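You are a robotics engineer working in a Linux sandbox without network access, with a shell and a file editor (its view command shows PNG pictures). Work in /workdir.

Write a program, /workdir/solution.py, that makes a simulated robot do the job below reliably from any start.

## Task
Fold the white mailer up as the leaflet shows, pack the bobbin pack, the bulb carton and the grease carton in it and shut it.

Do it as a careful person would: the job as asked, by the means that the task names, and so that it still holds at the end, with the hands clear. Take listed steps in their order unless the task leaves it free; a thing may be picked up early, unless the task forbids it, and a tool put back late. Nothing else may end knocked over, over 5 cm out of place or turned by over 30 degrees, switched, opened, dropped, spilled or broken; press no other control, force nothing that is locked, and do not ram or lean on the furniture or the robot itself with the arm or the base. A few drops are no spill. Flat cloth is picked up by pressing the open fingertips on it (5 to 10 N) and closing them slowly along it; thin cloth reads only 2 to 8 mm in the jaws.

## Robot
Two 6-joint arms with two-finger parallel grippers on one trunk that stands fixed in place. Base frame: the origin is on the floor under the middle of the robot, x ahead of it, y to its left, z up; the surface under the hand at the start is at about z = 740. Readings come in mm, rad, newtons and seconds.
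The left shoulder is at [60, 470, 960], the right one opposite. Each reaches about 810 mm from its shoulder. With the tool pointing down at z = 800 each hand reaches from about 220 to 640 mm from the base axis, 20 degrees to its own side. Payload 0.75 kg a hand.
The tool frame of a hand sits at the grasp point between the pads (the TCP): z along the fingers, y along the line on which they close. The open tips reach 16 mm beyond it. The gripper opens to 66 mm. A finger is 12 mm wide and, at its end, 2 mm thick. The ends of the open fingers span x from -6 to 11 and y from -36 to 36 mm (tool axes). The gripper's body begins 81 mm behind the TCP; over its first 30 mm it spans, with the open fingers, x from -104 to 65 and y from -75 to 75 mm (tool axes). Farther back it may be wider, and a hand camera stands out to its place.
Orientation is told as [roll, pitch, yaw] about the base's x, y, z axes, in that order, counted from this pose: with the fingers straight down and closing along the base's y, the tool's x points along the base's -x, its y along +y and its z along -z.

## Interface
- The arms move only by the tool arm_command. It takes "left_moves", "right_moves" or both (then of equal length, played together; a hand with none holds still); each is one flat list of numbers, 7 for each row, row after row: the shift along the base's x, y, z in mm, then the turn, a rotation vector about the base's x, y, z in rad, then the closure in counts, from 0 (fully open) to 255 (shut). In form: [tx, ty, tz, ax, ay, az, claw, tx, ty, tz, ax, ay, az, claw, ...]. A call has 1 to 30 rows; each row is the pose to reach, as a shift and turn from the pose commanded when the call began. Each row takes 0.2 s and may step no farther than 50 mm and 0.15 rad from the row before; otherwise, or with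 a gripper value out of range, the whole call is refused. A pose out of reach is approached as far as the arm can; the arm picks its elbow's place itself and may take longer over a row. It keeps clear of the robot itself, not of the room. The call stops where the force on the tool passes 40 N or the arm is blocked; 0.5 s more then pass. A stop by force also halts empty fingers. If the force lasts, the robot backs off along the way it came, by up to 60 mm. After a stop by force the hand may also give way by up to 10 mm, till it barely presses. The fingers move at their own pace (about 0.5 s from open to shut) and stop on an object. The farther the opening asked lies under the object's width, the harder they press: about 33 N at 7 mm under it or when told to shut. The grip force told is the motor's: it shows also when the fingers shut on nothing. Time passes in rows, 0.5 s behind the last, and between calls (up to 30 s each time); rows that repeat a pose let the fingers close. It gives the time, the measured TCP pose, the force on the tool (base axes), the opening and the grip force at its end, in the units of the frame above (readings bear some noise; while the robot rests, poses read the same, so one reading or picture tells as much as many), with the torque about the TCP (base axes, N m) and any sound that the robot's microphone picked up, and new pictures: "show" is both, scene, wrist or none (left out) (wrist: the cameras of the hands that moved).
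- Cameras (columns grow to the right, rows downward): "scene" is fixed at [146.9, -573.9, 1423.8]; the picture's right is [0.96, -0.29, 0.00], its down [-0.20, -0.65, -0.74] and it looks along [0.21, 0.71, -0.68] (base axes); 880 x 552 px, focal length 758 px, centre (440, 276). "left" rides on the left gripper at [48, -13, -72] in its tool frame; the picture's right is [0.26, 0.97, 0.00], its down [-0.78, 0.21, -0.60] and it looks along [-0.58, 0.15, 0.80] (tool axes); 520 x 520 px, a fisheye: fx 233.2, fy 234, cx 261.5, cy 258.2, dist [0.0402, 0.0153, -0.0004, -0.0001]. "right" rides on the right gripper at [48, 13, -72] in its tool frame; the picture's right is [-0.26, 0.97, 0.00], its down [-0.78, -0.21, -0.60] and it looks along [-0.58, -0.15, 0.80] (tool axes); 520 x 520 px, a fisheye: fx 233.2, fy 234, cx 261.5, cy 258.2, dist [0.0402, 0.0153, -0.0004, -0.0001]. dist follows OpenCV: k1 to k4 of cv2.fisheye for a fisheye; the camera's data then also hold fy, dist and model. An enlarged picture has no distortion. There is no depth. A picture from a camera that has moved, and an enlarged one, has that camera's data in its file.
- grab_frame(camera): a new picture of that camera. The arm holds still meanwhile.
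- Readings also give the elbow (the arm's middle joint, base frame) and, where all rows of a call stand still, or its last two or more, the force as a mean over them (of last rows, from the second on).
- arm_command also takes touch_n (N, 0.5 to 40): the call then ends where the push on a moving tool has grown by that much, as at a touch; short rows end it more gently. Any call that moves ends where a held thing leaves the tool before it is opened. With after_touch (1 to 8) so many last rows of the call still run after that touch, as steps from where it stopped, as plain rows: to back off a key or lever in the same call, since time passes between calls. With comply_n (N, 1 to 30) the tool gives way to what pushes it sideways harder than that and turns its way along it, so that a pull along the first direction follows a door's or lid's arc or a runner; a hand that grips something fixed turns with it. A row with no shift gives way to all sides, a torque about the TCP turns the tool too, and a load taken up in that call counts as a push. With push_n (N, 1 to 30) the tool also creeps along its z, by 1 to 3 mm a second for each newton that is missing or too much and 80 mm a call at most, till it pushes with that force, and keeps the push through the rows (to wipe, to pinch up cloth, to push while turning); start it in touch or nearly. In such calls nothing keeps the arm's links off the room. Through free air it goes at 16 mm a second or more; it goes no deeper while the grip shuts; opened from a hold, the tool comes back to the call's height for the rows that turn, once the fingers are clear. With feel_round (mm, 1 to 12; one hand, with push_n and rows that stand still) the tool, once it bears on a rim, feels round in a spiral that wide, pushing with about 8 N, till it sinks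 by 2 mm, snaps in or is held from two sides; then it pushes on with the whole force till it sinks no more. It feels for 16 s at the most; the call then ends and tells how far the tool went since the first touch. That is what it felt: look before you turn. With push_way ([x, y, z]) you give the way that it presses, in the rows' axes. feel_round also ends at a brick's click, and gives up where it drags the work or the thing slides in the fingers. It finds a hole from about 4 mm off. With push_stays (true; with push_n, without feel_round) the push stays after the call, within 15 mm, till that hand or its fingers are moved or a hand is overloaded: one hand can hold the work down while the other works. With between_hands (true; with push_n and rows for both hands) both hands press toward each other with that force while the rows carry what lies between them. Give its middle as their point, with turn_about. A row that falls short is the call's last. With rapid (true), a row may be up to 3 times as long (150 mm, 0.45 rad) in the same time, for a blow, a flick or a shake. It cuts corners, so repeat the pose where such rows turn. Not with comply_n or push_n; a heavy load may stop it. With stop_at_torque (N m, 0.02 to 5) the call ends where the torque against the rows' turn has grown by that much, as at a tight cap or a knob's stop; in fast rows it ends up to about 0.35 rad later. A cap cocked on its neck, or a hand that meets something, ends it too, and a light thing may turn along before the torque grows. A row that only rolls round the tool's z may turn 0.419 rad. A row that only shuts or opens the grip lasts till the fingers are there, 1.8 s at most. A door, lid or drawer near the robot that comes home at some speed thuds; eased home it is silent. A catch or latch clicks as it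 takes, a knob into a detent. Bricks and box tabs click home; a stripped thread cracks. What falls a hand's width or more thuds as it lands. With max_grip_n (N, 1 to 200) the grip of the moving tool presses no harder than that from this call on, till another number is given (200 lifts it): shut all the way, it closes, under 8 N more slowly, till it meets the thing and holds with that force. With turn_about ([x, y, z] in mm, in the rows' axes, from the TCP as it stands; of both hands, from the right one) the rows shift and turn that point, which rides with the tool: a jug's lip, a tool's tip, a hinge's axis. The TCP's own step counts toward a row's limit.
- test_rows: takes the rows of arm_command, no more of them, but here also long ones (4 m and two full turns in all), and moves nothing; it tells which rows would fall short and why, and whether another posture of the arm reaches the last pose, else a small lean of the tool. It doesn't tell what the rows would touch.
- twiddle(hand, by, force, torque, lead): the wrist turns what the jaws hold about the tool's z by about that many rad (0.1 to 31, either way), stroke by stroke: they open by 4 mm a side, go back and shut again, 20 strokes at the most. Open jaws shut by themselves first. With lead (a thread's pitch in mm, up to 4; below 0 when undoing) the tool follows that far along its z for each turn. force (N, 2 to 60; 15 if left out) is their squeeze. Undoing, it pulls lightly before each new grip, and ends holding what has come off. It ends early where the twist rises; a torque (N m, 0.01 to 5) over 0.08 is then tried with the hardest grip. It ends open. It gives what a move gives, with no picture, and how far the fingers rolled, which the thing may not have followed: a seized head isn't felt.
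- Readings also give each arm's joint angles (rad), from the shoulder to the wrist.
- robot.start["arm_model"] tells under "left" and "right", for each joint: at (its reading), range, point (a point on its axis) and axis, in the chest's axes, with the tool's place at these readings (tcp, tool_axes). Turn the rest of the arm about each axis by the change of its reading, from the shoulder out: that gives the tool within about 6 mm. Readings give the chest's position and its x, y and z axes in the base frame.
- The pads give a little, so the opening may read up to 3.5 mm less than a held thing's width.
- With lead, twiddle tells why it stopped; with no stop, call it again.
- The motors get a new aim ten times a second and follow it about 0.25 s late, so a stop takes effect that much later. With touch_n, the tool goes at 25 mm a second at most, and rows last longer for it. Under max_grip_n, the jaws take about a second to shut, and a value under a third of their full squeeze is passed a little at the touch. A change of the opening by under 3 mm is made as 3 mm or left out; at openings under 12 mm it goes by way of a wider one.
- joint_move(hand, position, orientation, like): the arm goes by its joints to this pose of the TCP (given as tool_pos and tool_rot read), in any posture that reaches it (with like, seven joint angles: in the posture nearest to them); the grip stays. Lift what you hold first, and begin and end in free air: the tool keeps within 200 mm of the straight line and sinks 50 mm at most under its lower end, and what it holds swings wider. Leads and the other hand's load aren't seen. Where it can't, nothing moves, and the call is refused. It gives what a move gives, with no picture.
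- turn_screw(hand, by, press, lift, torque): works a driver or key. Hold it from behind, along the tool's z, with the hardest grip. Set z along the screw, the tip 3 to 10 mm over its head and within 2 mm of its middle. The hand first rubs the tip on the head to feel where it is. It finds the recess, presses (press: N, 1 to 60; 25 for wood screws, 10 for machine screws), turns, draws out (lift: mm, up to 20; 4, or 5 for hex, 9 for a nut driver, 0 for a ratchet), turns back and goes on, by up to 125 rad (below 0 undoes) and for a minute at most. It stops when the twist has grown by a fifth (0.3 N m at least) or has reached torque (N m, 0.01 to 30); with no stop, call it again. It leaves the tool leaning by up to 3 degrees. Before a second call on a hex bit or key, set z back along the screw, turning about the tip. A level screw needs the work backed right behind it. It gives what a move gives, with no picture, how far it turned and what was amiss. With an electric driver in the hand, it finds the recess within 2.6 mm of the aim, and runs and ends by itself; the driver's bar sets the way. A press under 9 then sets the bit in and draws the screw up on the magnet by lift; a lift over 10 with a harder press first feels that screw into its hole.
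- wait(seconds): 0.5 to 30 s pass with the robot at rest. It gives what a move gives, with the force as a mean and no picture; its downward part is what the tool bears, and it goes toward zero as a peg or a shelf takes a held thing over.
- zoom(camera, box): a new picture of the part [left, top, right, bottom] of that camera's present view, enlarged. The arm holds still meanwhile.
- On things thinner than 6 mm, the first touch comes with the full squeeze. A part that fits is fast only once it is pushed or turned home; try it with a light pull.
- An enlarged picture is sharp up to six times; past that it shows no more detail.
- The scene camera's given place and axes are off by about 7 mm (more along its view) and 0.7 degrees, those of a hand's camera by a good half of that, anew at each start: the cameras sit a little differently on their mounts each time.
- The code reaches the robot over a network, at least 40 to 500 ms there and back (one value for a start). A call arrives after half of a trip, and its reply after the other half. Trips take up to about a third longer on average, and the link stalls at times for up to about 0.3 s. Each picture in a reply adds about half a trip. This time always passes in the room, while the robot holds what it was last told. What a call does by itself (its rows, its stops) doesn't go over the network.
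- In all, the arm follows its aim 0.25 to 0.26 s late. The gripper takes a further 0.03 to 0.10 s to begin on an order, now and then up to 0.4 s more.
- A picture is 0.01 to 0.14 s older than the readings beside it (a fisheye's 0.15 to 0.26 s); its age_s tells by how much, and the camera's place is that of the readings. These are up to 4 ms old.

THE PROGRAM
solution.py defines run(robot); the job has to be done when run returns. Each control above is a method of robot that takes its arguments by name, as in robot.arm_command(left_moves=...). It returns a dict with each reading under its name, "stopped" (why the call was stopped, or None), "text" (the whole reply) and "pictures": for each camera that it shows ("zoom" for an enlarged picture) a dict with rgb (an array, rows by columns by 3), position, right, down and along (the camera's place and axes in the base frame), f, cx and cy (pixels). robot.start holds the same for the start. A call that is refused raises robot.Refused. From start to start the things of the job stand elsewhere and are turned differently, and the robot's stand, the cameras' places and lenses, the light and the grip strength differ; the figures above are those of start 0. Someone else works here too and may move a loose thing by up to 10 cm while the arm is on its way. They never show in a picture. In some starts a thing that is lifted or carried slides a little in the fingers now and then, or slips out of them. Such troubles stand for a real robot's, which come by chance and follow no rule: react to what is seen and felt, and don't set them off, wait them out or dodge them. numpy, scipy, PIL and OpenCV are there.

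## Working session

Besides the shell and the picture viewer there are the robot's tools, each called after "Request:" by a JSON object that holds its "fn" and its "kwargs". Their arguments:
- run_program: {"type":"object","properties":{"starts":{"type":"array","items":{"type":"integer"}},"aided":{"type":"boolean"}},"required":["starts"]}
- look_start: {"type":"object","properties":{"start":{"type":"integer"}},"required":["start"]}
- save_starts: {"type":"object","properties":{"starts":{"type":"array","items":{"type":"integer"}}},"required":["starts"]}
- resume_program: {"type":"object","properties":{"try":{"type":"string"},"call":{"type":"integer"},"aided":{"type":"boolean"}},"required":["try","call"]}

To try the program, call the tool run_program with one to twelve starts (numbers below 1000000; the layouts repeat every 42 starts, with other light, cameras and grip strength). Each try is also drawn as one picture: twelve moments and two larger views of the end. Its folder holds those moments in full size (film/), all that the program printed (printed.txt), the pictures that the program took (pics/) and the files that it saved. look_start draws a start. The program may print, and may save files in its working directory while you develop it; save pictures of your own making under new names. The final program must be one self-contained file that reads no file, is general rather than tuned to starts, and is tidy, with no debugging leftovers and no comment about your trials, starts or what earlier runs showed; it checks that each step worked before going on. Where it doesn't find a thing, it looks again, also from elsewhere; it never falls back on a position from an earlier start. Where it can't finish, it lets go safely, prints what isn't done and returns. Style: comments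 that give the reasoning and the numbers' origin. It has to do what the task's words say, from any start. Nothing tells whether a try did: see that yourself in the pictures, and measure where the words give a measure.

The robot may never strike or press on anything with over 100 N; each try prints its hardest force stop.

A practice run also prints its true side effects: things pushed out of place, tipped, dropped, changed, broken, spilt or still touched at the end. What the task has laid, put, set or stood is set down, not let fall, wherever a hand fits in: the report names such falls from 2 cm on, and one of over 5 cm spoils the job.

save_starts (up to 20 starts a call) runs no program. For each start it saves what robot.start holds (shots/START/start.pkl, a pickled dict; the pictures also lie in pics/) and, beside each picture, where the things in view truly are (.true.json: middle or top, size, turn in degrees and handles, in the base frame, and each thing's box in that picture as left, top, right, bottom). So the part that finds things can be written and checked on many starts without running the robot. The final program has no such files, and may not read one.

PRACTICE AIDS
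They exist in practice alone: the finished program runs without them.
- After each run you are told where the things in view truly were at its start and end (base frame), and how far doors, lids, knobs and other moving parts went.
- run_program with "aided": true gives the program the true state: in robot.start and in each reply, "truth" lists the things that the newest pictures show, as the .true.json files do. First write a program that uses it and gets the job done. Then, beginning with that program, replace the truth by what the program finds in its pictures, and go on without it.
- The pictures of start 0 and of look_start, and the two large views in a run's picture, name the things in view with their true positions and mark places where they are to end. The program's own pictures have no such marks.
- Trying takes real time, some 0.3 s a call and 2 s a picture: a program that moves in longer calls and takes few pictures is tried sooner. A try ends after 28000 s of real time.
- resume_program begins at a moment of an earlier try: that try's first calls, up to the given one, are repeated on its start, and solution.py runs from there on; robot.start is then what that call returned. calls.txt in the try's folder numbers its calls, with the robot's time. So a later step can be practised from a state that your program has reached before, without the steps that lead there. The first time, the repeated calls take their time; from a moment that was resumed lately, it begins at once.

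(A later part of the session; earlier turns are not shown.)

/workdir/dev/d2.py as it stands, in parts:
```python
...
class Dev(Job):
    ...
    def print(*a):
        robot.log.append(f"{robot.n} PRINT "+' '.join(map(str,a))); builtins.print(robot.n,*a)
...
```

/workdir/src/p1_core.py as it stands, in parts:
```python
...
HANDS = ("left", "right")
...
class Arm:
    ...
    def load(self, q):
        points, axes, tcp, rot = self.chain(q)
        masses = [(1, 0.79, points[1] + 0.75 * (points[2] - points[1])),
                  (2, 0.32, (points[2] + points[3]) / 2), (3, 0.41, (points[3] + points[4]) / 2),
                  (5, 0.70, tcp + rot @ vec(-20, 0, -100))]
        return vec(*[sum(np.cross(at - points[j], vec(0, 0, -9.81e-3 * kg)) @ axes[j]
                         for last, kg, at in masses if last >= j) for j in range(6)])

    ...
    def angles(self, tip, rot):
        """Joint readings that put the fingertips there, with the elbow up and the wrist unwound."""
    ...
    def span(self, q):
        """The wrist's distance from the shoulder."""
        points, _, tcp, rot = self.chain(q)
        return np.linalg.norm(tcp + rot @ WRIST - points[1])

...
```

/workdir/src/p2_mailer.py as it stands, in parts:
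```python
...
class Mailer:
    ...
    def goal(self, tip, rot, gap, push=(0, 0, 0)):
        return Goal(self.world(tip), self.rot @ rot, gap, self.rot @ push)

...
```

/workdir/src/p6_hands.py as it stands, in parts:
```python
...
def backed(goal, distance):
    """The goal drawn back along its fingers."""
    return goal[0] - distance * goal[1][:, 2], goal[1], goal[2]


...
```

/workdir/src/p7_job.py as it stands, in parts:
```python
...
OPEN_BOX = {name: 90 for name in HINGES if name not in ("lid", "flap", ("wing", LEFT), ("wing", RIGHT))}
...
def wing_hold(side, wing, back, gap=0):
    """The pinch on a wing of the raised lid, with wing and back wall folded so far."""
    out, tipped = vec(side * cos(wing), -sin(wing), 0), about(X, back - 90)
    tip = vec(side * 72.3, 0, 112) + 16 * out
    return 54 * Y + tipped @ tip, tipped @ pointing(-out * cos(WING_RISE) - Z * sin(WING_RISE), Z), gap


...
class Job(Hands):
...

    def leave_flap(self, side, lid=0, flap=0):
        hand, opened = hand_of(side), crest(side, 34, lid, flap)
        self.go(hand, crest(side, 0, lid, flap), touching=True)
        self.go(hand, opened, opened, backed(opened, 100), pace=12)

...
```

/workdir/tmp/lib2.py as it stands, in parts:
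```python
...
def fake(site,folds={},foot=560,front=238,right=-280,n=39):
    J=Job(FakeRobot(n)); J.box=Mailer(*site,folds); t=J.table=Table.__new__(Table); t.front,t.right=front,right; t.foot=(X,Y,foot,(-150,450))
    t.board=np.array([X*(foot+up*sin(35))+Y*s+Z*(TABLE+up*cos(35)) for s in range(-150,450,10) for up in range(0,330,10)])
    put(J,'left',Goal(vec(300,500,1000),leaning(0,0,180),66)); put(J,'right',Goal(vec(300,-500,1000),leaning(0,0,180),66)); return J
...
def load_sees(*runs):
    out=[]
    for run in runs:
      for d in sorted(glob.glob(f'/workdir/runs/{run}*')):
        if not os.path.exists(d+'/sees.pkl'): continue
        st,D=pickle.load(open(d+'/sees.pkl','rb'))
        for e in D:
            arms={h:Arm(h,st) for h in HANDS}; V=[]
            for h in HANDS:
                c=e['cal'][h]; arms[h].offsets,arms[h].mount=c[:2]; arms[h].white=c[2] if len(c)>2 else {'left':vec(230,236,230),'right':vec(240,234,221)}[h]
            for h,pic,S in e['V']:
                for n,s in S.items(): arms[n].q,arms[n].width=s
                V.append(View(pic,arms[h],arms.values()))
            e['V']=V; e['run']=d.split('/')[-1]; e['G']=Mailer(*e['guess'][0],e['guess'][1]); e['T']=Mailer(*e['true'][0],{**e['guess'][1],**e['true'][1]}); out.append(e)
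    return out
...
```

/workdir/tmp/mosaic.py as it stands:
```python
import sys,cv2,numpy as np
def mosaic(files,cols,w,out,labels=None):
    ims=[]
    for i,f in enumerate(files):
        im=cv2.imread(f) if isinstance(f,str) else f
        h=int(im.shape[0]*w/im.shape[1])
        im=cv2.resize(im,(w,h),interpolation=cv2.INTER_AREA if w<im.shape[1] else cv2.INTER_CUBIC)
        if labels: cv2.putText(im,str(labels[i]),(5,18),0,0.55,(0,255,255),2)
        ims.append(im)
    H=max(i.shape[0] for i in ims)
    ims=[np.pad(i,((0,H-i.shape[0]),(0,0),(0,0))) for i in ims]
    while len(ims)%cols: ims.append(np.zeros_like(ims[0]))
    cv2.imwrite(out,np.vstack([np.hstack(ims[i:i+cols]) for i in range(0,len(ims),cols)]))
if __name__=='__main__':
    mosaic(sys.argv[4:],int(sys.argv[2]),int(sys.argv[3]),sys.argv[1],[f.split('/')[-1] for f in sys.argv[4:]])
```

Request:
{"fn": "run_program", "kwargs": {"starts": [0,2,4], "aided": true}}

```text
start 0: the program ran to its end; ended at 411 s after 126 calls; force stops 0; side effects: none; picture: runs/092_start0/film.png
truly, at the start (base frame, mm): white mailer middle [300.0, 117.0, 741.0], turned -119.0 degrees; bobbin pack middle [345.0, -160.0, 748.0], turned 141.0 degrees; white mailer inside top [303.0, 115.0, 743.0], turned -119.0 degrees; bulb carton middle [467.0, -135.0, 753.0], turned -125.0 degrees; grease carton middle [455.0, -222.0, 750.0], turned 88.0 degrees; white mailer front wall middle [230.0, 156.0, 741.0], turned to 0.0 degrees (shut 90.0, open 0.0); white mailer right inner wall middle [217.0, -31.0, 741.0], turned to 0.0 degrees (shut 90.0, open 0.0); white mailer right wall top middle [231.0, -5.0, 741.0], turned to 0.0 degrees (shut 90.0, open 0.0); white mailer right back ear middle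 [318.0, -12.0, 741.0], turned to 0.0 degrees (shut 90.0, open 0.0); white mailer right outer wall middle [246.0, 21.0, 741.0], turned to -0.0 degrees (shut 90.0, open 0.0); white mailer right front ear middle [180.0, 66.0, 741.0], turned to -0.0 degrees (shut 90.0, open 0.0); white mailer back wall middle [370.0, 77.0, 741.0], turned to -0.0 degrees (shut 90.0, open 0.0); white mailer right lid wing middle [395.0, -41.0, 741.0], turned to 0.0 degrees (shut 90.0, open 0.0); white mailer left outer wall middle [353.0, 213.0, 741.0], turned to -0.0 degrees (shut 90.0, open 0.0); white mailer left front ear middle [281.0, 246.0, 741.0], turned to -0.0 degrees (shut 90.0, open 0.0); white mailer left wall top middle [368.0, 239.0, 741.0], turned to 0.0 degrees (shut 90.0, open 0.0)
truly, at the end (base frame, mm): white mailer middle [314.0, 123.0, 742.0], turned -109.0 degrees; bobbin pack middle [345.0, -160.0, 748.0], turned 141.0 degrees; white mailer inside top [318.0, 122.0, 743.0], turned -109.0 degrees; bulb carton middle [467.0, -135.0, 753.0], turned -125.0 degrees; grease carton middle [455.0, -222.0, 750.0], turned 88.0 degrees; white mailer back wall middle [391.0, 97.0, 742.0], turned to 0.1 degrees (shut 90.0, open 0.0); white mailer front wall middle [238.0, 149.0, 742.0], turned to 0.2 degrees (shut 90.0, open 0.0); white mailer right outer wall middle [279.0, 19.0, 742.0], turned to 0.0 degrees (shut 90.0, open 0.0); white mailer left outer wall middle [350.0, 227.0, 742.0], turned to 0.5 degrees (shut 90.0, open 0.0); white mailer right back ear middle [356.0, 0.0, 742.0], turned to 0.3 degrees (shut 90.0, open 0.0); white mailer left back ear middle [423.0, 196.0, 742.0], turned to 0.1 degrees (shut 90.0, open 0.0); white mailer right front ear middle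 [206.0, 51.0, 742.0], turned to 0.1 degrees (shut 90.0, open 0.0); white mailer right wall top middle [269.0, -9.0, 742.0], turned to -0.0 degrees (shut 90.0, open 0.0); white mailer left front ear middle [273.0, 247.0, 742.0], turned to 0.1 degrees (shut 90.0, open 0.0); white mailer left wall top middle [359.0, 256.0, 742.0], turned to -0.0 degrees (shut 90.0, open 0.0); white mailer lid middle [465.0, 72.0, 742.0], turned to -0.1 degrees (shut 90.0, open 0.0)
truly, parts that move: white mailer front wall turns from 90 (shut) to 0 (open) degrees: 0 at the start, 0 to 0.2 on the way, 0.2 at the end; white mailer right inner wall turns from 90 (shut) to 0 (open) degrees: 0 at the start, 0 to 0 on the way, -0 at the end; white mailer right wall top turns from 90 (shut) to 0 (open) degrees: 0 at the start, 0 to 0 on the way, -0 at the end; white mailer right back ear turns from 90 (shut) to 0 (open) degrees: 0 at the start, 0 to 0.3 on the way, 0.3 at the end; white mailer right outer wall turns from 90 (shut) to 0 (open) degrees: -0 at the start, -0 to 0.1 on the way, 0 at the end; white mailer right front ear turns from 90 (shut) to 0 (open) degrees: -0 at the start, -0 to 0.1 on the way, 0.1 at the end; white mailer back wall turns from 90 (shut) to 0 (open) degrees: -0 at the start, -0 to 0.1 on the way, 0.1 at the end; white mailer right lid wing turns from 90 (shut) to 0 (open) degrees: 0 at the start, 0 to 0.2 on the way, 0.2 at the end
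55   cal [ 303.2  115.7 -119.5] [ 3.2 -1.3 -0.5] 0.67 [18]
71 Trying again: the mailer does not look as it should.
92 Trying again: the mailer does not look as it should.
107 Trying again: the mailer does not look as it should.
126 UNFINISHED the mailer does not look as it should
126 1:55

start 2: the program ran to its end; ended at 424 s after 122 calls; force stops 0; side effects: none; picture: runs/092_start2/film.png
truly, at the start (base frame, mm): white mailer middle [372.0, 146.0, 741.0], turned -65.0 degrees; bobbin pack middle [322.0, -96.0, 748.0], turned 156.0 degrees; white mailer inside top [375.0, 148.0, 743.0], turned -65.0 degrees; bulb carton middle [556.0, -64.0, 753.0], turned 0.0 degrees; grease carton middle [362.0, -211.0, 750.0], turned 34.0 degrees; white mailer left back ear middle [400.0, 274.0, 741.0], turned to 0.0 degrees (shut 90.0, open 0.0); white mailer back wall middle [445.0, 181.0, 741.0], turned to -0.0 degrees (shut 90.0, open 0.0); white mailer left outer wall middle [325.0, 246.0, 741.0], turned to -0.0 degrees (shut 90.0, open 0.0); white mailer left lid wing middle [478.0, 297.0, 741.0], turned to 0.0 degrees (shut 90.0, open 0.0); white mailer left wall top middle [312.0, 273.0, 741.0], turned to 0.0 degrees (shut 90.0, open 0.0); white mailer lid middle [516.0, 214.0, 741.0], turned to -0.0 degrees (shut 90.0, open 0.0); white mailer left inner wall middle [300.0, 300.0, 741.0], turned to 0.0 degrees (shut 90.0, open 0.0); white mailer left front ear middle [256.0, 207.0, 741.0], turned to -0.0 degrees (shut 90.0, open 0.0); white mailer front wall middle [299.0, 113.0, 741.0], turned to 0.0 degrees (shut 90.0, open 0.0); white mailer right back ear middle [487.0, 86.0, 741.0], turned to 0.0 degrees (shut 90.0, open 0.0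); white mailer tuck flap middle [584.0, 246.0, 741.0], turned to -0.0 degrees (shut 90.0, open 0.0)
truly, at the end (base frame, mm): white mailer middle [318.0, 111.0, 741.0], turned -72.0 degrees; bobbin pack middle [469.0, -222.0, 748.0], turned 105.0 degrees; white mailer inside top [321.0, 113.0, 743.0], turned -72.0 degrees; bulb carton middle [556.0, -64.0, 753.0], turned 0.0 degrees; grease carton middle [362.0, -211.0, 750.0], turned 34.0 degrees; white mailer back wall middle [394.0, 137.0, 742.0], turned to 0.0 degrees (shut 90.0, open 0.0); white mailer front wall middle [242.0, 86.0, 742.0], turned to 0.2 degrees (shut 90.0, open 0.0); white mailer right outer wall middle [352.0, 7.0, 742.0], turned to 0.8 degrees (shut 90.0, open 0.0); white mailer left outer wall middle [283.0, 216.0, 742.0], turned to 0.0 degrees (shut 90.0, open 0.0); white mailer right back ear middle [425.0, 38.0, 742.0], turned to 0.1 degrees (shut 90.0, open 0.0); white mailer left back ear middle [360.0, 235.0, 742.0], turned to 0.1 degrees (shut 90.0, open 0.0); white mailer right front ear middle [275.0, -12.0, 742.0], turned to 0.2 degrees (shut 90.0, open 0.0); white mailer left front ear middle [210.0, 184.0, 742.0], turned to 0.1 degrees (shut 90.0, open 0.0); white mailer right wall top middle [362.0, -21.0, 742.0], turned to -0.0 degrees (shut 90.0, open 0.0); white mailer left wall top middle [273.0, 244.0, 742.0], turned to -0.0 degrees (shut 90.0, open 0.0); white mailer lid middle [469.0, 162.0, 742.0], turned to -0.0 degrees (shut 90.0, open 0.0)
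truly, parts that move: white mailer left back ear turns from 90 (shut) to 0 (open) degrees: 0 at the start, 0 to 0.1 on the way, 0.1 at the end; white mailer back wall turns from 90 (shut) to 0 (open) degrees: -0 at the start, -0 to 0.2 on the way, 0 at the end; white mailer left outer wall turns from 90 (shut) to 0 (open) degrees: -0 at the start, -0 to 0.5 on the way, 0 at the end; white mailer left lid wing turns from 90 (shut) to 0 (open) degrees: 0 at the start, 0 to 0 on the way, 0 at the end; white mailer left wall top turns from 90 (shut) to 0 (open) degrees: 0 at the start, 0 to 0 on the way, -0 at the end; white mailer lid turns from 90 (shut) to 0 (open) degrees: -0 at the start, -0.1 to -0 on the way, -0 at the end; white mailer left inner wall turns from 90 (shut) to 0 (open) degrees: 0 at the start, 0 to 0 on the way, -0 at the end; white mailer left front ear turns from 90 (shut) to 0 (open) degrees: -0 at the start, -0 to 0.1 on the way, 0.1 at the end
51   cal [371.  146.  -64.8] [-1.   0.   0.2] 0.52 [18]
81 Trying again: the mailer does not look as it should.
100 Trying again: the mailer does not look as it should.
111 Trying again: the mailer does not look as it should.
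122 UNFINISHED the mailer does not look as it should
122 1:51

start 4: the program ran to its end; ended at 1429 s after 484 calls; force stops 0; side effects: parcel front is still touched; parcel left dust is still touched; parcel right roll is still touched; picture: runs/092_start4/film.png
truly, at the start (base frame, mm): white mailer middle [348.0, 274.0, 741.0], turned -109.0 degrees; bobbin pack middle [511.0, -134.0, 748.0], turned 127.0 degrees; white mailer inside top [352.0, 273.0, 743.0], turned -109.0 degrees; bulb carton middle [409.0, -70.0, 753.0], turned -29.0 degrees; grease carton middle [533.0, 81.0, 750.0], turned -123.0 degrees; white mailer back wall middle [425.0, 248.0, 741.0], turned to -0.0 degrees (shut 90.0, open 0.0); white mailer left outer wall middle [384.0, 378.0, 741.0], turned to -0.0 degrees (shut 90.0, open 0.0); white mailer left back ear middle [457.0, 347.0, 741.0], turned to 0.0 degrees (shut 90.0, open 0.0); white mailer left wall top middle [394.0, 407.0, 741.0], turned to 0.0 degrees (shut 90.0, open 0.0); white mailer front wall middle [272.0, 301.0, 741.0], turned to 0.0 degrees (shut 90.0, open 0.0); white mailer left front ear middle [307.0, 398.0, 741.0], turned to -0.0 degrees (shut 90.0, open 0.0); white mailer left inner wall middle [403.0, 434.0, 741.0], turned to 0.0 degrees (shut 90.0, open 0.0); white mailer lid middle [499.0, 223.0, 741.0], turned to -0.0 degrees (shut 90.0, open 0.0); white mailer left lid wing middle [530.0, 309.0, 741.0], turned to 0.0 degrees (shut 90.0, open 0.0); white mailer right outer wall middle [313.0, 170.0, 741.0], turned to -0.0 degrees (shut 90.0, open 0.0); white mailer right back ear middle [390.0, 151.0, 741.0], turned to 0.0 degrees (shut 90.0, open 0.0)
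truly, at the end (base frame, mm): white mailer middle [356.0, 114.0, 757.0], turned -81.0 degrees; bobbin pack middle [511.0, -134.0, 748.0], turned 127.0 degrees; white mailer inside top [360.0, 115.0, 759.0], turned -81.0 degrees; bulb carton middle [309.0, -142.0, 753.0], turned -91.0 degrees; grease carton middle [561.0, 16.0, 750.0], turned -84.0 degrees; white mailer left lid wing middle [404.0, 211.0, 852.0], turned to 99.8 degrees (shut 90.0, open 0.0); white mailer front wall middle [302.0, 111.0, 783.0], turned to 89.7 degrees (shut 90.0, open 0.0); white mailer right wall top middle [367.0, 46.0, 824.0], turned to 87.3 degrees (shut 90.0, open 0.0); white mailer right inner wall middle [367.0, 45.0, 798.0], turned to 91.9 degrees (shut 90.0, open 0.0); white mailer right outer wall middle [368.0, 38.0, 799.0], turned to 89.5 degrees (shut 90.0, open 0.0); white mailer lid middle [431.0, 145.0, 856.0], turned to -23.0 degrees (shut 90.0, open 0.0); white mailer tuck flap middle [461.0, 162.0, 922.0], turned to 0.1 degrees (shut 90.0, open 0.0); white mailer left back ear middle [375.0, 205.0, 767.0], turned to 82.7 degrees (shut 90.0, open 0.0); white mailer back wall middle [410.0, 128.0, 783.0], turned to 87.6 degrees (shut 90.0, open 0.0); white mailer left front ear middle [313.0, 194.0, 767.0], turned to 84.7 degrees (shut 90.0, open 0.0); white mailer left outer wall middle [340.0, 222.0, 741.0], turned to 10.8 degrees (shut 90.0, open 0.0)
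truly, parts that move: white mailer back wall turns from 90 (shut) to 0 (open) degrees: -0 at the start, -0.1 to 147.2 on the way, 87.6 at the end; white mailer left outer wall turns from 90 (shut) to 0 (open) degrees: -0 at the start, -0.2 to 10.8 on the way, 10.8 at the end; white mailer left back ear turns from 90 (shut) to 0 (open) degrees: 0 at the start, -26.4 to 141.2 on the way, 82.7 at the end; white mailer left wall top turns from 90 (shut) to 0 (open) degrees: 0 at the start, 0 to 2.3 on the way, 1.1 at the end; white mailer front wall turns from 90 (shut) to 0 (open) degrees: 0 at the start, 0 to 146.1 on the way, 89.7 at the end; white mailer left front ear turns from 90 (shut) to 0 (open) degrees: -0 at the start, -22.2 to 143.3 on the way, 84.7 at the end; white mailer left inner wall turns from 90 (shut) to 0 (open) degrees: 0 at the start, 0 to 1.3 on the way, 1.2 at the end; white mailer lid turns from 90 (shut) to 0 (open) degrees: -0 at the start, -23.1 to 2.4 on the way, -23 at the end
54   cal [ 350.8  272.5 -109.5] [ 2.8 -1.5 -0.5] 0.61 [18]
156   cal [320.8 117.5 -93.8] [ 1.8 -0.5 -0.8] 0.72 [18, 13]
410 Trying again: the left arm's joints do not allow the pose at [410. 190. 852.].
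432 Trying again: the left arm's joints do not allow the pose at [408. 195. 852.].
457 Trying again: the left arm's joints do not allow the pose at [408. 196. 852.].
484 UNFINISHED a move was cut short (stopped in row 29 (left hand): the arm was blocked; the commanded pose)
484 1:54 2:156 3:204 4:241 5:270 6:287 7:324 8:350 9:394 front90 back88 lid-23 feL85 beL83 wL100 feR90 beR89 oR90 tR87 iR92
```

```bash
cd /workdir && cat > lg.sh <<'E'
#!/bin/bash
# lg.sh run from to [width]
d=$(ls -d /workdir/runs/$1* | head -1); [ -d /workdir/runs/$1 ] && d=/workdir/runs/$1
awk -v a=$2 -v b=$3 '($1+0>=a && $1+0<=b)' $d/log.txt | sed -e 's/\. / /g; s/\.\]/]/g; s/\[ */[/g; s/  */ /g; s/-0\([] ]\)/0\1/g; s/ \]/]/g' | cut -c1-${4:-170}
E
./lg.sh 092_start0 55 92 130; echo; ./lg.sh 092_start2 66 100 130
```

```text
55 PRINT cal [303.2 115.7 -119.5] [3.2 -1.3 -0.5] 0.67 [18]
55 FIND bobbin pack [347.5 -160.9 141.6] err [2.5 -0.9] local [219.5 172 8]
55 FIND grease carton [457.8 -223.3 87.8] err [2.8 -1.3] local [219.4 298.2 10]
55 FIND bulb carton [469.8 -134.6 53.5] err [2.8 0.4] local [137.7 265.9 13]
55 == 1 laying the blank out
56 withdraw r[189.5 175.3 158] g63 F[-11 4 -1] [0 0 0] t0 
57 withdraw r[313.8 207.5 190.9] g63 F[-8 4 0] [0 0 0] t0 
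58 drag l[-63 -19.5 87.8] g66 F[-3 -8 1] [0 0 0] t0 
59 drag l[1.2 9.6 56.2] g66 F[-5 -8 1] [0 0 0] t0 
59 SEE drag err [-0.8 -2.1 0.3] 
61 hold l[-0.5 9.5 12.6] g66 F[0 1 2] [1 2 0] t0 
62 hold l[-0.5 10.1 2.2] g66 F[0 1 15] [1 2 0] t0 
63 hold l[-0.6 10.2 2.4] g66 F[2 6 17] [1 2 0] t0 
64 hold l[-0.6 9.9 2.4] g66 F[0 0 14] [1 2 0] t0 
65 hold l[-0.6 9.9 2.4] g66 F[0 -4 15] [1 2 0] t0 
66 hold l[-0.6 9.8 2.2] g66 F[0 -1 16] [1 2 0] t0 
67 drag l[-12.9 16.5 2.8] g66 F[0 -8 20] [9 0 6] t0 
68 drag l[-13.9 18.8 2.6] g65 F[1 -13 20] [11 -1 6] t0 
69 drag l[-1.3 8.6 2.5] g65 F[5 5 16] [-4 -2 -22] t0 
70 unhold l[0.6 8.9 53.8] g66 F[0 -1 -5] [-5 -1 -22] t0 
70 SEE drag err [4.8 1.4 22.5] 
71 PRINT Trying again: the mailer does not look as it should.
72 get_clear l[0.6 7.8 112.2] g66 F[-1 0 -5] [-5 -1 -22] t0 
73 get_clear r[389.4 10.8 250.4] g63 F[0 0 -4] [-5 -1 -22] t0 
74 lookout l[-145.7 -18.5 310.9] g0 F[2 0 -3] [-5 -1 -22] t0 
75 lookout r[214.7 -18.6 310.2] g0 F[9 -4 -5] [-5 -1 -22] t0 
77 FIND bobbin pack [347.2 -161.2 140.8] err [2.2 -1.2] local [240.2 133.8 8]
77 FIND grease carton [455.9 -223.3 86.4] err [0.9 -1.3] local [255.4 259.2 10]
77 FIND bulb carton [469.5 -135.2 55.2] err [2.5 -0.2] local [170.4 237 13]
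73 SEE review err [0.1 -0.4 0] 
78 withdraw r[338.2 159 189.1] g64 F[-7 4 0] [0 0 0] t0 
79 drag l[0.5 12.6 56.2] g64 F[-6 -8 2] [0 0 0] t0 
79 SEE drag err [0.2 -2.1 0.1] 
81 hold l[0 9.3 14.3] g64 F[0 3 2] [0 2 0] t0 
82 hold l[1.6 9.7 2.3] g64 F[0 -1 14] [1 1 0] t0 
83 hold l[1.4 9.8 2.5] g64 F[3 6 16] [1 1 0] t0 
84 hold l[1 9.3 2.4] g65 F[0 -1 14] [0 2 0] t0 
85 hold l[1 9.3 2.3] g65 F[0 -3 14] [0 2 0] t0 
86 hold l[0.9 9.3 2.2] g65 F[1 -1 16] [0 2 0] t0 
87 drag l[-9.3 8.8 2.6] g66 F[0 -1 18] [2 1 1] t0 
88 drag l[-9.2 8.8 2.4] g66 F[-4 -8 20] [2 1 1] t0 
89 drag l[-9 9.3 2.5] g65 F[-4 -11 22] [2 1 1] t0 
90 drag l[-1.3 7.3 2.5] g66 F[3 3 18] [-3 -2 -21] t0 
91 unhold l[1.4 6.1 52.3] g66 F[-1 -1 -5] [-4 -1 -21] t0 
91 SEE drag err [3.8 1.4 21.5] 
92 PRINT Trying again: the mailer does not look as it should.

66 put r[374.6 -66.1 7.7] g46 F[-1 2 2] [0 0 0] t0 
67 put r[373.5 -64.8 49.1] g54 F[0 -1 -7] [0 0 0] t0 
68 withdraw r[356.7 -161.1 142] g60 F[-2 9 -1] [0 0 0] t0 
69 withdraw r[350.7 -209.8 189.6] g63 F[-1 8 0] [0 0 0] t0 
70 drag l[-86.2 29.3 106.2] g64 F[-5 -2 1] [0 0 0] t0 
71 drag l[-1.2 10.3 54.6] g64 F[-8 -2 2] [0 0 0] t0 
71 SEE drag err [0.4 -0.8 -0.1] 
73 hold l[-1.5 9.8 13.3] g64 F[2 1 3] [0 1 0] t0 
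74 hold l[2.4 9.7 4.1] g64 F[6 4 15] [0 1 0] t0 
75 hold l[1.9 9.4 4] g64 F[1 0 16] [0 1 0] t0 
76 hold l[1.8 9.4 3.9] g64 F[0 2 17] [0 1 0] t0 
77 drag l[10.6 -45.3 4] g64 F[2 8 19] [-39 -39 -3] t0 
78 drag l[12 -52.9 4] g64 F[-1 8 18] [-46 -43 -4] t0 
79 drag l[2.1 10.9 4.1] g64 F[-6 -5 19] [7 -13 21] t0 
80 unhold l[4 11.9 55.3] g64 F[-1 0 -6] [7 -12 21] t0 
80 SEE drag err [-7.2 12.1 -21.2] 
81 PRINT Trying again: the mailer does not look as it should.
82 get_clear l[3.3 11.5 115] g64 F[0 -2 -4] [7 -12 21] t0 
83 get_clear r[389.9 11.8 247.9] g63 F[0 0 -5] [7 -12 21] t0 
84 lookout l[-144.2 -19 309.6] g0 F[7 5 3] [7 -12 21] t0 
85 lookout r[215.7 -18.2 310.6] g0 F[10 -5 -4] [7 -12 21] t0 
87 FIND bobbin pack [469.8 -222.1 105.7] err [0.8 -0.1] local [354 18.7 8]
87 FIND grease carton [364.1 -212.4 34] err [2.1 -1.4] local [305.5 -77.3 10]
87 FIND bulb carton [553.1 -64.1 2.6] err [-2.9 -0.1] local [237.4 156.3 13]
83 SEE review err [0.1 -0.9 -0.3] 
88 withdraw r[339.3 -125.6 190.5] g64 F[-3 8 1] [0 1 0] t0 
89 drag l[-54.2 18.3 146.6] g43 F[-8 -2 0] [0 1 0] t0 
90 drag l[-0.8 10.5 55.8] g66 F[-8 -1 2] [0 1 0] t0 
90 SEE drag err [-0.3 -0.6 -0.7] 
92 hold l[-1.6 8.9 14] g66 F[2 -1 3] [0 1 1] t0 
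93 hold l[2.7 9.8 4.3] g66 F[5 0 17] [1 0 1] t0 
94 hold l[2.3 9.9 4.1] g66 F[-1 0 14] [1 0 1] t0 
95 hold l[2.2 10 4] g66 F[4 0 18] [1 0 1] t0 
96 drag l[-6.4 8.7 4.1] g66 F[12 4 15] [-6 7 -1] t0 
97 drag l[-8 8.1 4] g66 F[12 6 15] [-7 8 -1] t0 
98 drag l[2.5 11.8 4] g66 F[2 1 18] [0 -5 19] t0 
99 unhold l[3.2 12.3 53.2] g66 F[0 0 -6] [-1 -4 18] t0 
99 SEE drag err [0.9 4.1 -18.2] 
100 PRINT Trying again: the mailer does not look as it should.
```

```bash
cd /workdir && cat > tmp/brief.py <<'E'
import sys,re,glob
# brief.py run [from to]: changes of folds by >=6 deg, SEE errors that are large, stops and prints
run=sys.argv[1]; a=int(sys.argv[2]) if len(sys.argv)>2 else 0; b=int(sys.argv[3]) if len(sys.argv)>3 else 9999
for d in sorted(glob.glob(f'/workdir/runs/{run}*')):
    print('##',d.split('/')[-1]); last={}; cur=''
    for L in open(d+'/log.txt'):
        L=L.rstrip(); w=L.split(); n=int(w[0])
        if not a<=n<=b: continue
        L=re.sub(r'\[ +','[',re.sub(r' +',' ',L))
        if w[1]=='==': print(cur); cur=f'{n} =={w[2]} {" ".join(w[-2:])}:'
        elif w[1]=='SEE':
            e=[float(x) for x in re.search(r'err \[(.*?)\]',L).group(1).split()]; rest=L.split(']')[1].strip()
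            rest=' '.join(r for r in rest.split() if abs(float(re.search(r'(-?\d+)/',r).group(1))-float(r.split('/')[1]))>9)
            if max(map(abs,e))>3.5 or abs(e[2])>2 or rest: cur+=f' <{n} {w[2]} {",".join(f"{x:.0f}" for x in e)} {rest}>'
        elif w[1] in('!','PRINT'): cur+=f' ({n} {" ".join(w[2:])[:70]})'
        elif w[1]=='FIND': pass
        else:
            m=re.search(r' t(\d+) (.*)$',L) or re.search(r' t(\d+)()$',L)
            if not m: continue
            F={k:int(v) for k,v in re.findall(r'([a-zA-Z]+)(-?\d+)',m.group(2))}; F['tilt']=int(m.group(1))
            if w[1] in sys.argv[4:] or w[1] in ('unhold','let_go','leave_flap','withdraw','put'):
                ch=[f'{k}{F.get(k,0)}' for k in {**last,**F} if abs(F.get(k,0)-last.get(k,0))>=4]
                if ch: cur+=f' {n}:'+','.join(ch); last.update({k:F.get(k,0) for k in {**last,**F} if abs(F.get(k,0)-last.get(k,0))>=4})
    print(cur)
E
python3 tmp/brief.py 092_start4; ./lg.sh 092_start4 178 204 150
```

```text
## 092_start4

0 ==0 the things: (54 cal [ 350.8 272.5 -109.5] [ 2.8 -1.5 -0.5] 0.61 [18])
54 ==1 blank out: (156 cal [320.8 117.5 -93.8] [ 1.8 -0.5 -0.8] 0.72 [18, 13])
156 ==2 back wall: 192:wL90 200:wL52,back41
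204 ==3 front wall: 241:front87,feL-9,feR-9
241 ==4 back wall: 270:back60
270 ==5 back wall: <284 press_back_wall -0,-2,0 beL-1/-12 wL52/42 beR-1/-12> 287:wL42,back88,front78,beL-12,beR-12
287 ==6 left ears: <290 drag -2,1,1 beL-1/-12 wL52/42 beR-1/-12> <299 drag -2,0,1 beL-1/-12 wL52/42 beR-1/-12> <305 ear -0,-0,-0 beL-1/-12 wL52/42 beR-1/-12> <312 ear -0,-0,0 wL52/42 beR-1/-12> <315 ear -1,0,0 wL52/42 beR-1/-12> <321 ear -0,-0,0 beR-1/-12> 324:back80,front82,feL85,beL83
324 ==7 right ears: <331 ear 0,0,0 beR-2/-12> 350:feR81,beR85
350 ==8 side wall: <364 square_lid 1,-2,-0 wL51/41> <370 roll_wall -2,-2,0 wL51/41> (391 click, click) 393:back84,front88,feR89,beR89,oR89,tR87,iR92
394 ==9 side wall: 395:back88 <399 grab -0,-1,1 wL51/41 feR79/89> (410 Trying again: the left arm's joints do not allow the pose at [410. 190) 411:wL49 <414 review -2,0,0 feR79/89> <424 grab 0,0,1 feR79/89> (432 Trying again: the left arm's joints do not allow the pose at [408. 195) (457 Trying again: the left arm's joints do not allow the pose at [408. 196) (484 stopped in row 29 (left hand): the arm was blocked; the commanded pose) (484 UNFINISHED a move was cut short (stopped in row 29 (left hand): the ar) (484 1:54 2:156 3:204 4:241 5:270 6:287 7:324 8:350 9:394 front90 back88 li)
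178 nip_wing l[-98.1 170 3.3] g32 F[-8 -6 -3] [-1 -1 -1] t0 
179 nip_wing l[-98.1 170 3.7] g32 F[-7 -5 -4] [-1 -1 -1] t0 
180 nip_wing l[-98.1 170.2 4.4] g32 F[-8 -5 -6] [-1 -1 -1] t0 wL2
181 nip_wing l[-97.9 170.2 5.2] g32 F[-8 -6 -5] [-1 -1 -1] t0 wL3
182 nip_wing l[-97.9 170.3 5.5] g32 F[-7 -2 -5] [-1 -1 -1] t0 wL3
183 nip_wing l[-97.8 170.3 6.2] g32 F[-9 -3 -5] [-1 -1 -1] t0 wL4
184 nip_wing l[-97.9 170.3 7.3] g32 F[-8 -4 -5] [-1 -1 -1] t0 wL6
185 nip_wing l[-82.4 172.2 37.1] g32 F[-8 -6 0] [0 0 -1] t0 wL51
186 nip_wing l[-101.9 165.9 8.2] g40 F[2 1 3] [0 0 -1] t0 wL21
186 SEE nip_wing err [1.8 0.9 -0.6] 
189 take_wing l[-104.1 164.6 6.7] g40 F[-3 -12 3] [-2 -1 1] t0 wL20
190 take_wing l[-61.9 169.9 23.9] g40 F[-9 -11 3] [-2 -1 1] t0 wL72
191 take_wing l[-73.2 169.6 19.6] g2 F[-6 -10 3] [-3 -1 1] t0 wL89
192 unhold r[54.2 120.2 17.9] g66 F[-11 8 -6] [-3 -2 1] t0 wL90
193 start_back_wall r[43.3 -10 15.3] g0 F[-11 4 -6] [-3 -2 1] t0 wL90
194 start_back_wall r[45.5 -10.5 4.3] g0 F[-5 1 16] [-3 -3 1] t0 wL90
195 start_back_wall l[-76 137 79.3] g2 F[5 12 -7] [-5 -2 2] t0 back30 lid2 wL88
196 start_back_wall l[-78 52.1 119.2] g2 F[5 10 -3] [-9 -1 5] t0 back73 lid2 wL86
197 start_back_wall l[-76.1 31.3 119.4] g2 F[5 8 -1] [-10 -1 5] t0 back82 lid2 wL85
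199 start_back_wall l[-75.1 -3.4 141.3] g40 F[6 6 -4] [-10 -1 6] t0 back42 lid2 wL52
200 unhold r[46.2 -14.9 23.9] g0 F[-9 4 -6] [-11 -4 6] t0 back41 lid2 wL52
201 start_back_wall l[-141.1 10.3 146.9] g55 F[0 -2 -5] [-11 -4 6] t0 back41 wL52
202 start_back_wall l[-189.8 19.3 148.7] g64 F[2 1 3] [-11 -4 6] t0 back41 wL52
202 SEE start_back_wall err [0.1 0 0.1] 
204 == 3 the front wall
```

```bash
cd /workdir && ./lg.sh 092_start4 399 412 110; ./lg.sh 092_start4 474 484 200; cat > tmp/t18.py <<'E'
from lib2 import *
J=fake((371,109,-90),{**{n:88 for n in OPEN_BOX},**{(p,-1):0 for p in('outer','top','inner')}})
a=J.arms['left']; print(a.limits.T.round(2))
d=pickle.load(open('/workdir/runs/092_start4/9.pkl','rb')); print({h:np.degrees(d['arms'][h]['offsets']) for h in HANDS},d['box'][0])
a.limits=a.limits*2
for w in(-16,0,20,40,52,60):
    for bk in (0,60):
        g=J.box.goal(*backed(wing_hold(-1,w,88,56),bk)); q=a.angles(g.tip,g.rot); print(w,bk,np.degrees(q),round(a.span(q)))
E
cd tmp; python3 t18.py
```

```text
399 grab r[58.9 -58.9 74.3] g31 F[4 -3 2] [2 -2 -1] t0 front88 back88 feL85 beL83 wL41 feR89 beR89 oR89 tR87 i
399 SEE grab err [-0.3 -0.8 0.8] wL51/41 feR79/89
401 grab r[29.9 -56.1 41.7] g31 F[10 -5 3] [0 1 -1] t0 front88 back88 feL85 beL83 wL41 feR89 beR89 oR89 tR87 i
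402 grab r[33.6 -56.2 38] g31 F[-3 0 3] [0 1 -1] t0 front88 back88 feL85 beL83 wL41 feR89 beR89 oR89 tR87 iR92
403 grab r[31 -56.6 39.8] g31 F[6 -4 1] [0 1 -1] t0 front88 back88 feL85 beL83 wL41 feR89 beR89 oR89 tR87 iR92
404 grab r[32.7 -57.3 37.3] g31 F[-8 4 -2] [0 1 -1] t0 front88 back88 feL85 beL83 wL41 feR89 beR89 oR89 tR87 i
405 grab r[33.1 -56.4 39] g31 F[2 -1 -6] [0 1 -1] t0 front88 back88 feL85 beL83 wL41 feR89 beR89 oR89 tR87 iR9
406 grab r[30.7 -57.6 41.5] g2 F[4 -3 1] [-2 4 0] t1 front88 back88 feL85 beL83 wL41 feR89 beR89 oR89 tR87 iR9
407 square_lid r[31.4 -59 39.4] g2 F[-8 5 9] [-4 4 1] t0 front88 back88 feL85 beL83 wL41 feR89 beR89 oR89 tR87
408 square_lid l[-179.6 -8.5 165.7] g60 F[-1 1 4] [-4 4 1] t1 front88 back88 feL85 beL83 wL41 feR89 beR89 oR89
409 square_lid l[-111.4 12.5 151.2] g57 F[-5 -4 1] [-4 4 1] t1 front88 back88 feL85 beL83 wL41 feR89 beR89 oR8
410 square_lid l[-80.8 47.7 114.2] g2 F[-3 -4 2] [-4 4 1] t1 front88 back88 lid-2 feL85 beL83 wL49 feR89 beR89
410 PRINT Trying again: the left arm's joints do not allow the pose at [410 190 852].
411 let_go r[31.6 -59.5 39.5] g2 F[3 -1 2] [-4 4 1] t1 front88 back88 lid-2 feL85 beL83 wL49 feR89 beR89 oR89 
412 let_go r[57.5 -58.1 75.4] g30 F[-9 5 -6] [-4 4 1] t1 front88 back88 lid-2 feL85 beL83 wL49 feR89 beR89 oR8
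474 grab r[30.9 -56 39.5] g31 F[7 -5 4] [1 -1 0] t0 front89 back88 feL85 beL83 wL49 feR89 beR89 oR90 tR87 iR92
475 grab r[32.4 -57.6 37] g31 F[-6 5 -3] [1 -1 0] t0 front89 back88 feL85 beL83 wL49 feR89 beR89 oR90 tR87 iR92
476 grab r[33.2 -59 38.4] g31 F[-6 2 -6] [1 -1 0] t0 front89 back88 feL85 beL83 wL49 feR89 beR89 oR90 tR87 iR92
477 grab r[31.6 -55.5 40.2] g31 F[3 -4 0] [1 -1 0] t0 front89 back88 feL85 beL83 wL49 feR89 beR89 oR90 tR87 iR92
478 grab r[30.4 -55.2 41.1] g2 F[-1 2 2] [0 -1 0] t0 front89 back88 feL85 beL83 wL49 feR89 beR89 oR90 tR87 iR92
479 square_lid r[30.6 -55.7 41] g2 F[-6 5 10] [0 -1 0] t0 front89 back88 feL85 beL83 wL49 feR89 beR89 oR90 tR87 iR92
480 square_lid l[-197.7 -7.7 171.1] g63 F[0 2 4] [0 -1 -1] t1 front89 back88 feL85 beL83 wL49 feR89 beR89 oR90 tR87 iR92
481 square_lid l[-126 7 154.6] g57 F[-3 -7 2] [-1 -2 -1] t1 front89 back89 feL85 beL83 wL49 feR89 beR89 oR90 tR87 iR92
482 square_lid l[-111.5 9.4 150.8] g57 F[-2 -6 1] [-1 -2 -1] t1 front89 back89 feL85 beL83 wL49 feR89 beR89 oR90 tR87 iR92
483 square_lid l[-80.1 46.1 112.2] g2 F[-2 -4 -1] [-1 -1 0] t0 front89 back89 lid-3 feL85 beL83 wL52 feR89 beR89 oR89 tR87 iR92
484 ! stopped in row 29 (left hand): the arm was blocked; the commanded pose is now the measured 
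484 square_lid l[-96 58.9 118.9] g27 F[-1 1 1] [-4 1 6] t11 front90 back88 lid-23 feL85 beL83 wL100 feR90 beR89 oR90 tR87 iR92
484 PRINT UNFINISHED a move was cut short (stopped in row 29 (left hand): the arm was blocked; the commanded pose)
484 PRINT 1:54 2:156 3:204 4:241 5:270 6:287 7:324 8:350 9:394 front90 back88 lid-23 feL85 beL83 wL100 feR90 beR89 oR90 tR87 iR92
[[-3.  -1.8  0.  -3.  -1.8 -3. ]
 [ 3.   1.2  3.1  3.   2.2  3. ]]
{'left': array([ 0.8, -0.2,  0.4, -1.3, -1.6,  1.9]), 'right': array([-1.1, -0.3, -0.1,  2.5,  1.1,  0.1])} [366.5 109.6 -89.4]
-16 0 [14.3 33.  98.2 58.5 68.4 56.2] 439
-16 60 [ 8.2 29.5 95.9 53.9 75.7 58.5] 448
0 0 [ 15.2  25.8 111.6  69.9  54.6  56.2] 388
0 60 [  8.2  19.7 112.7  63.3  61.2  59.4] 384
20 0 [ 20.   18.3 125.1  91.7  37.7  52.1] 330
20 60 [ 13.    8.6 129.9  80.8  42.4  59.2] 309
40 0 [ 29.8  13.4 133.4 132.1  22.4  33.7] 293
40 60 [ 25.9   0.5 140.9 114.6  21.4  49.1] 258
52 0 [ 37.5  12.4 134.9 176.1  17.7   4.3] 286
52 60 [ 37.2  -1.4 143.  173.3  12.1   7. ] 248
60 0 [  42.7   12.6  134.3 -150.6   18.8  -19.2] 289
60 60 [  44.9   -0.9  142.2 -134.    15.1  -34.5] 252
```

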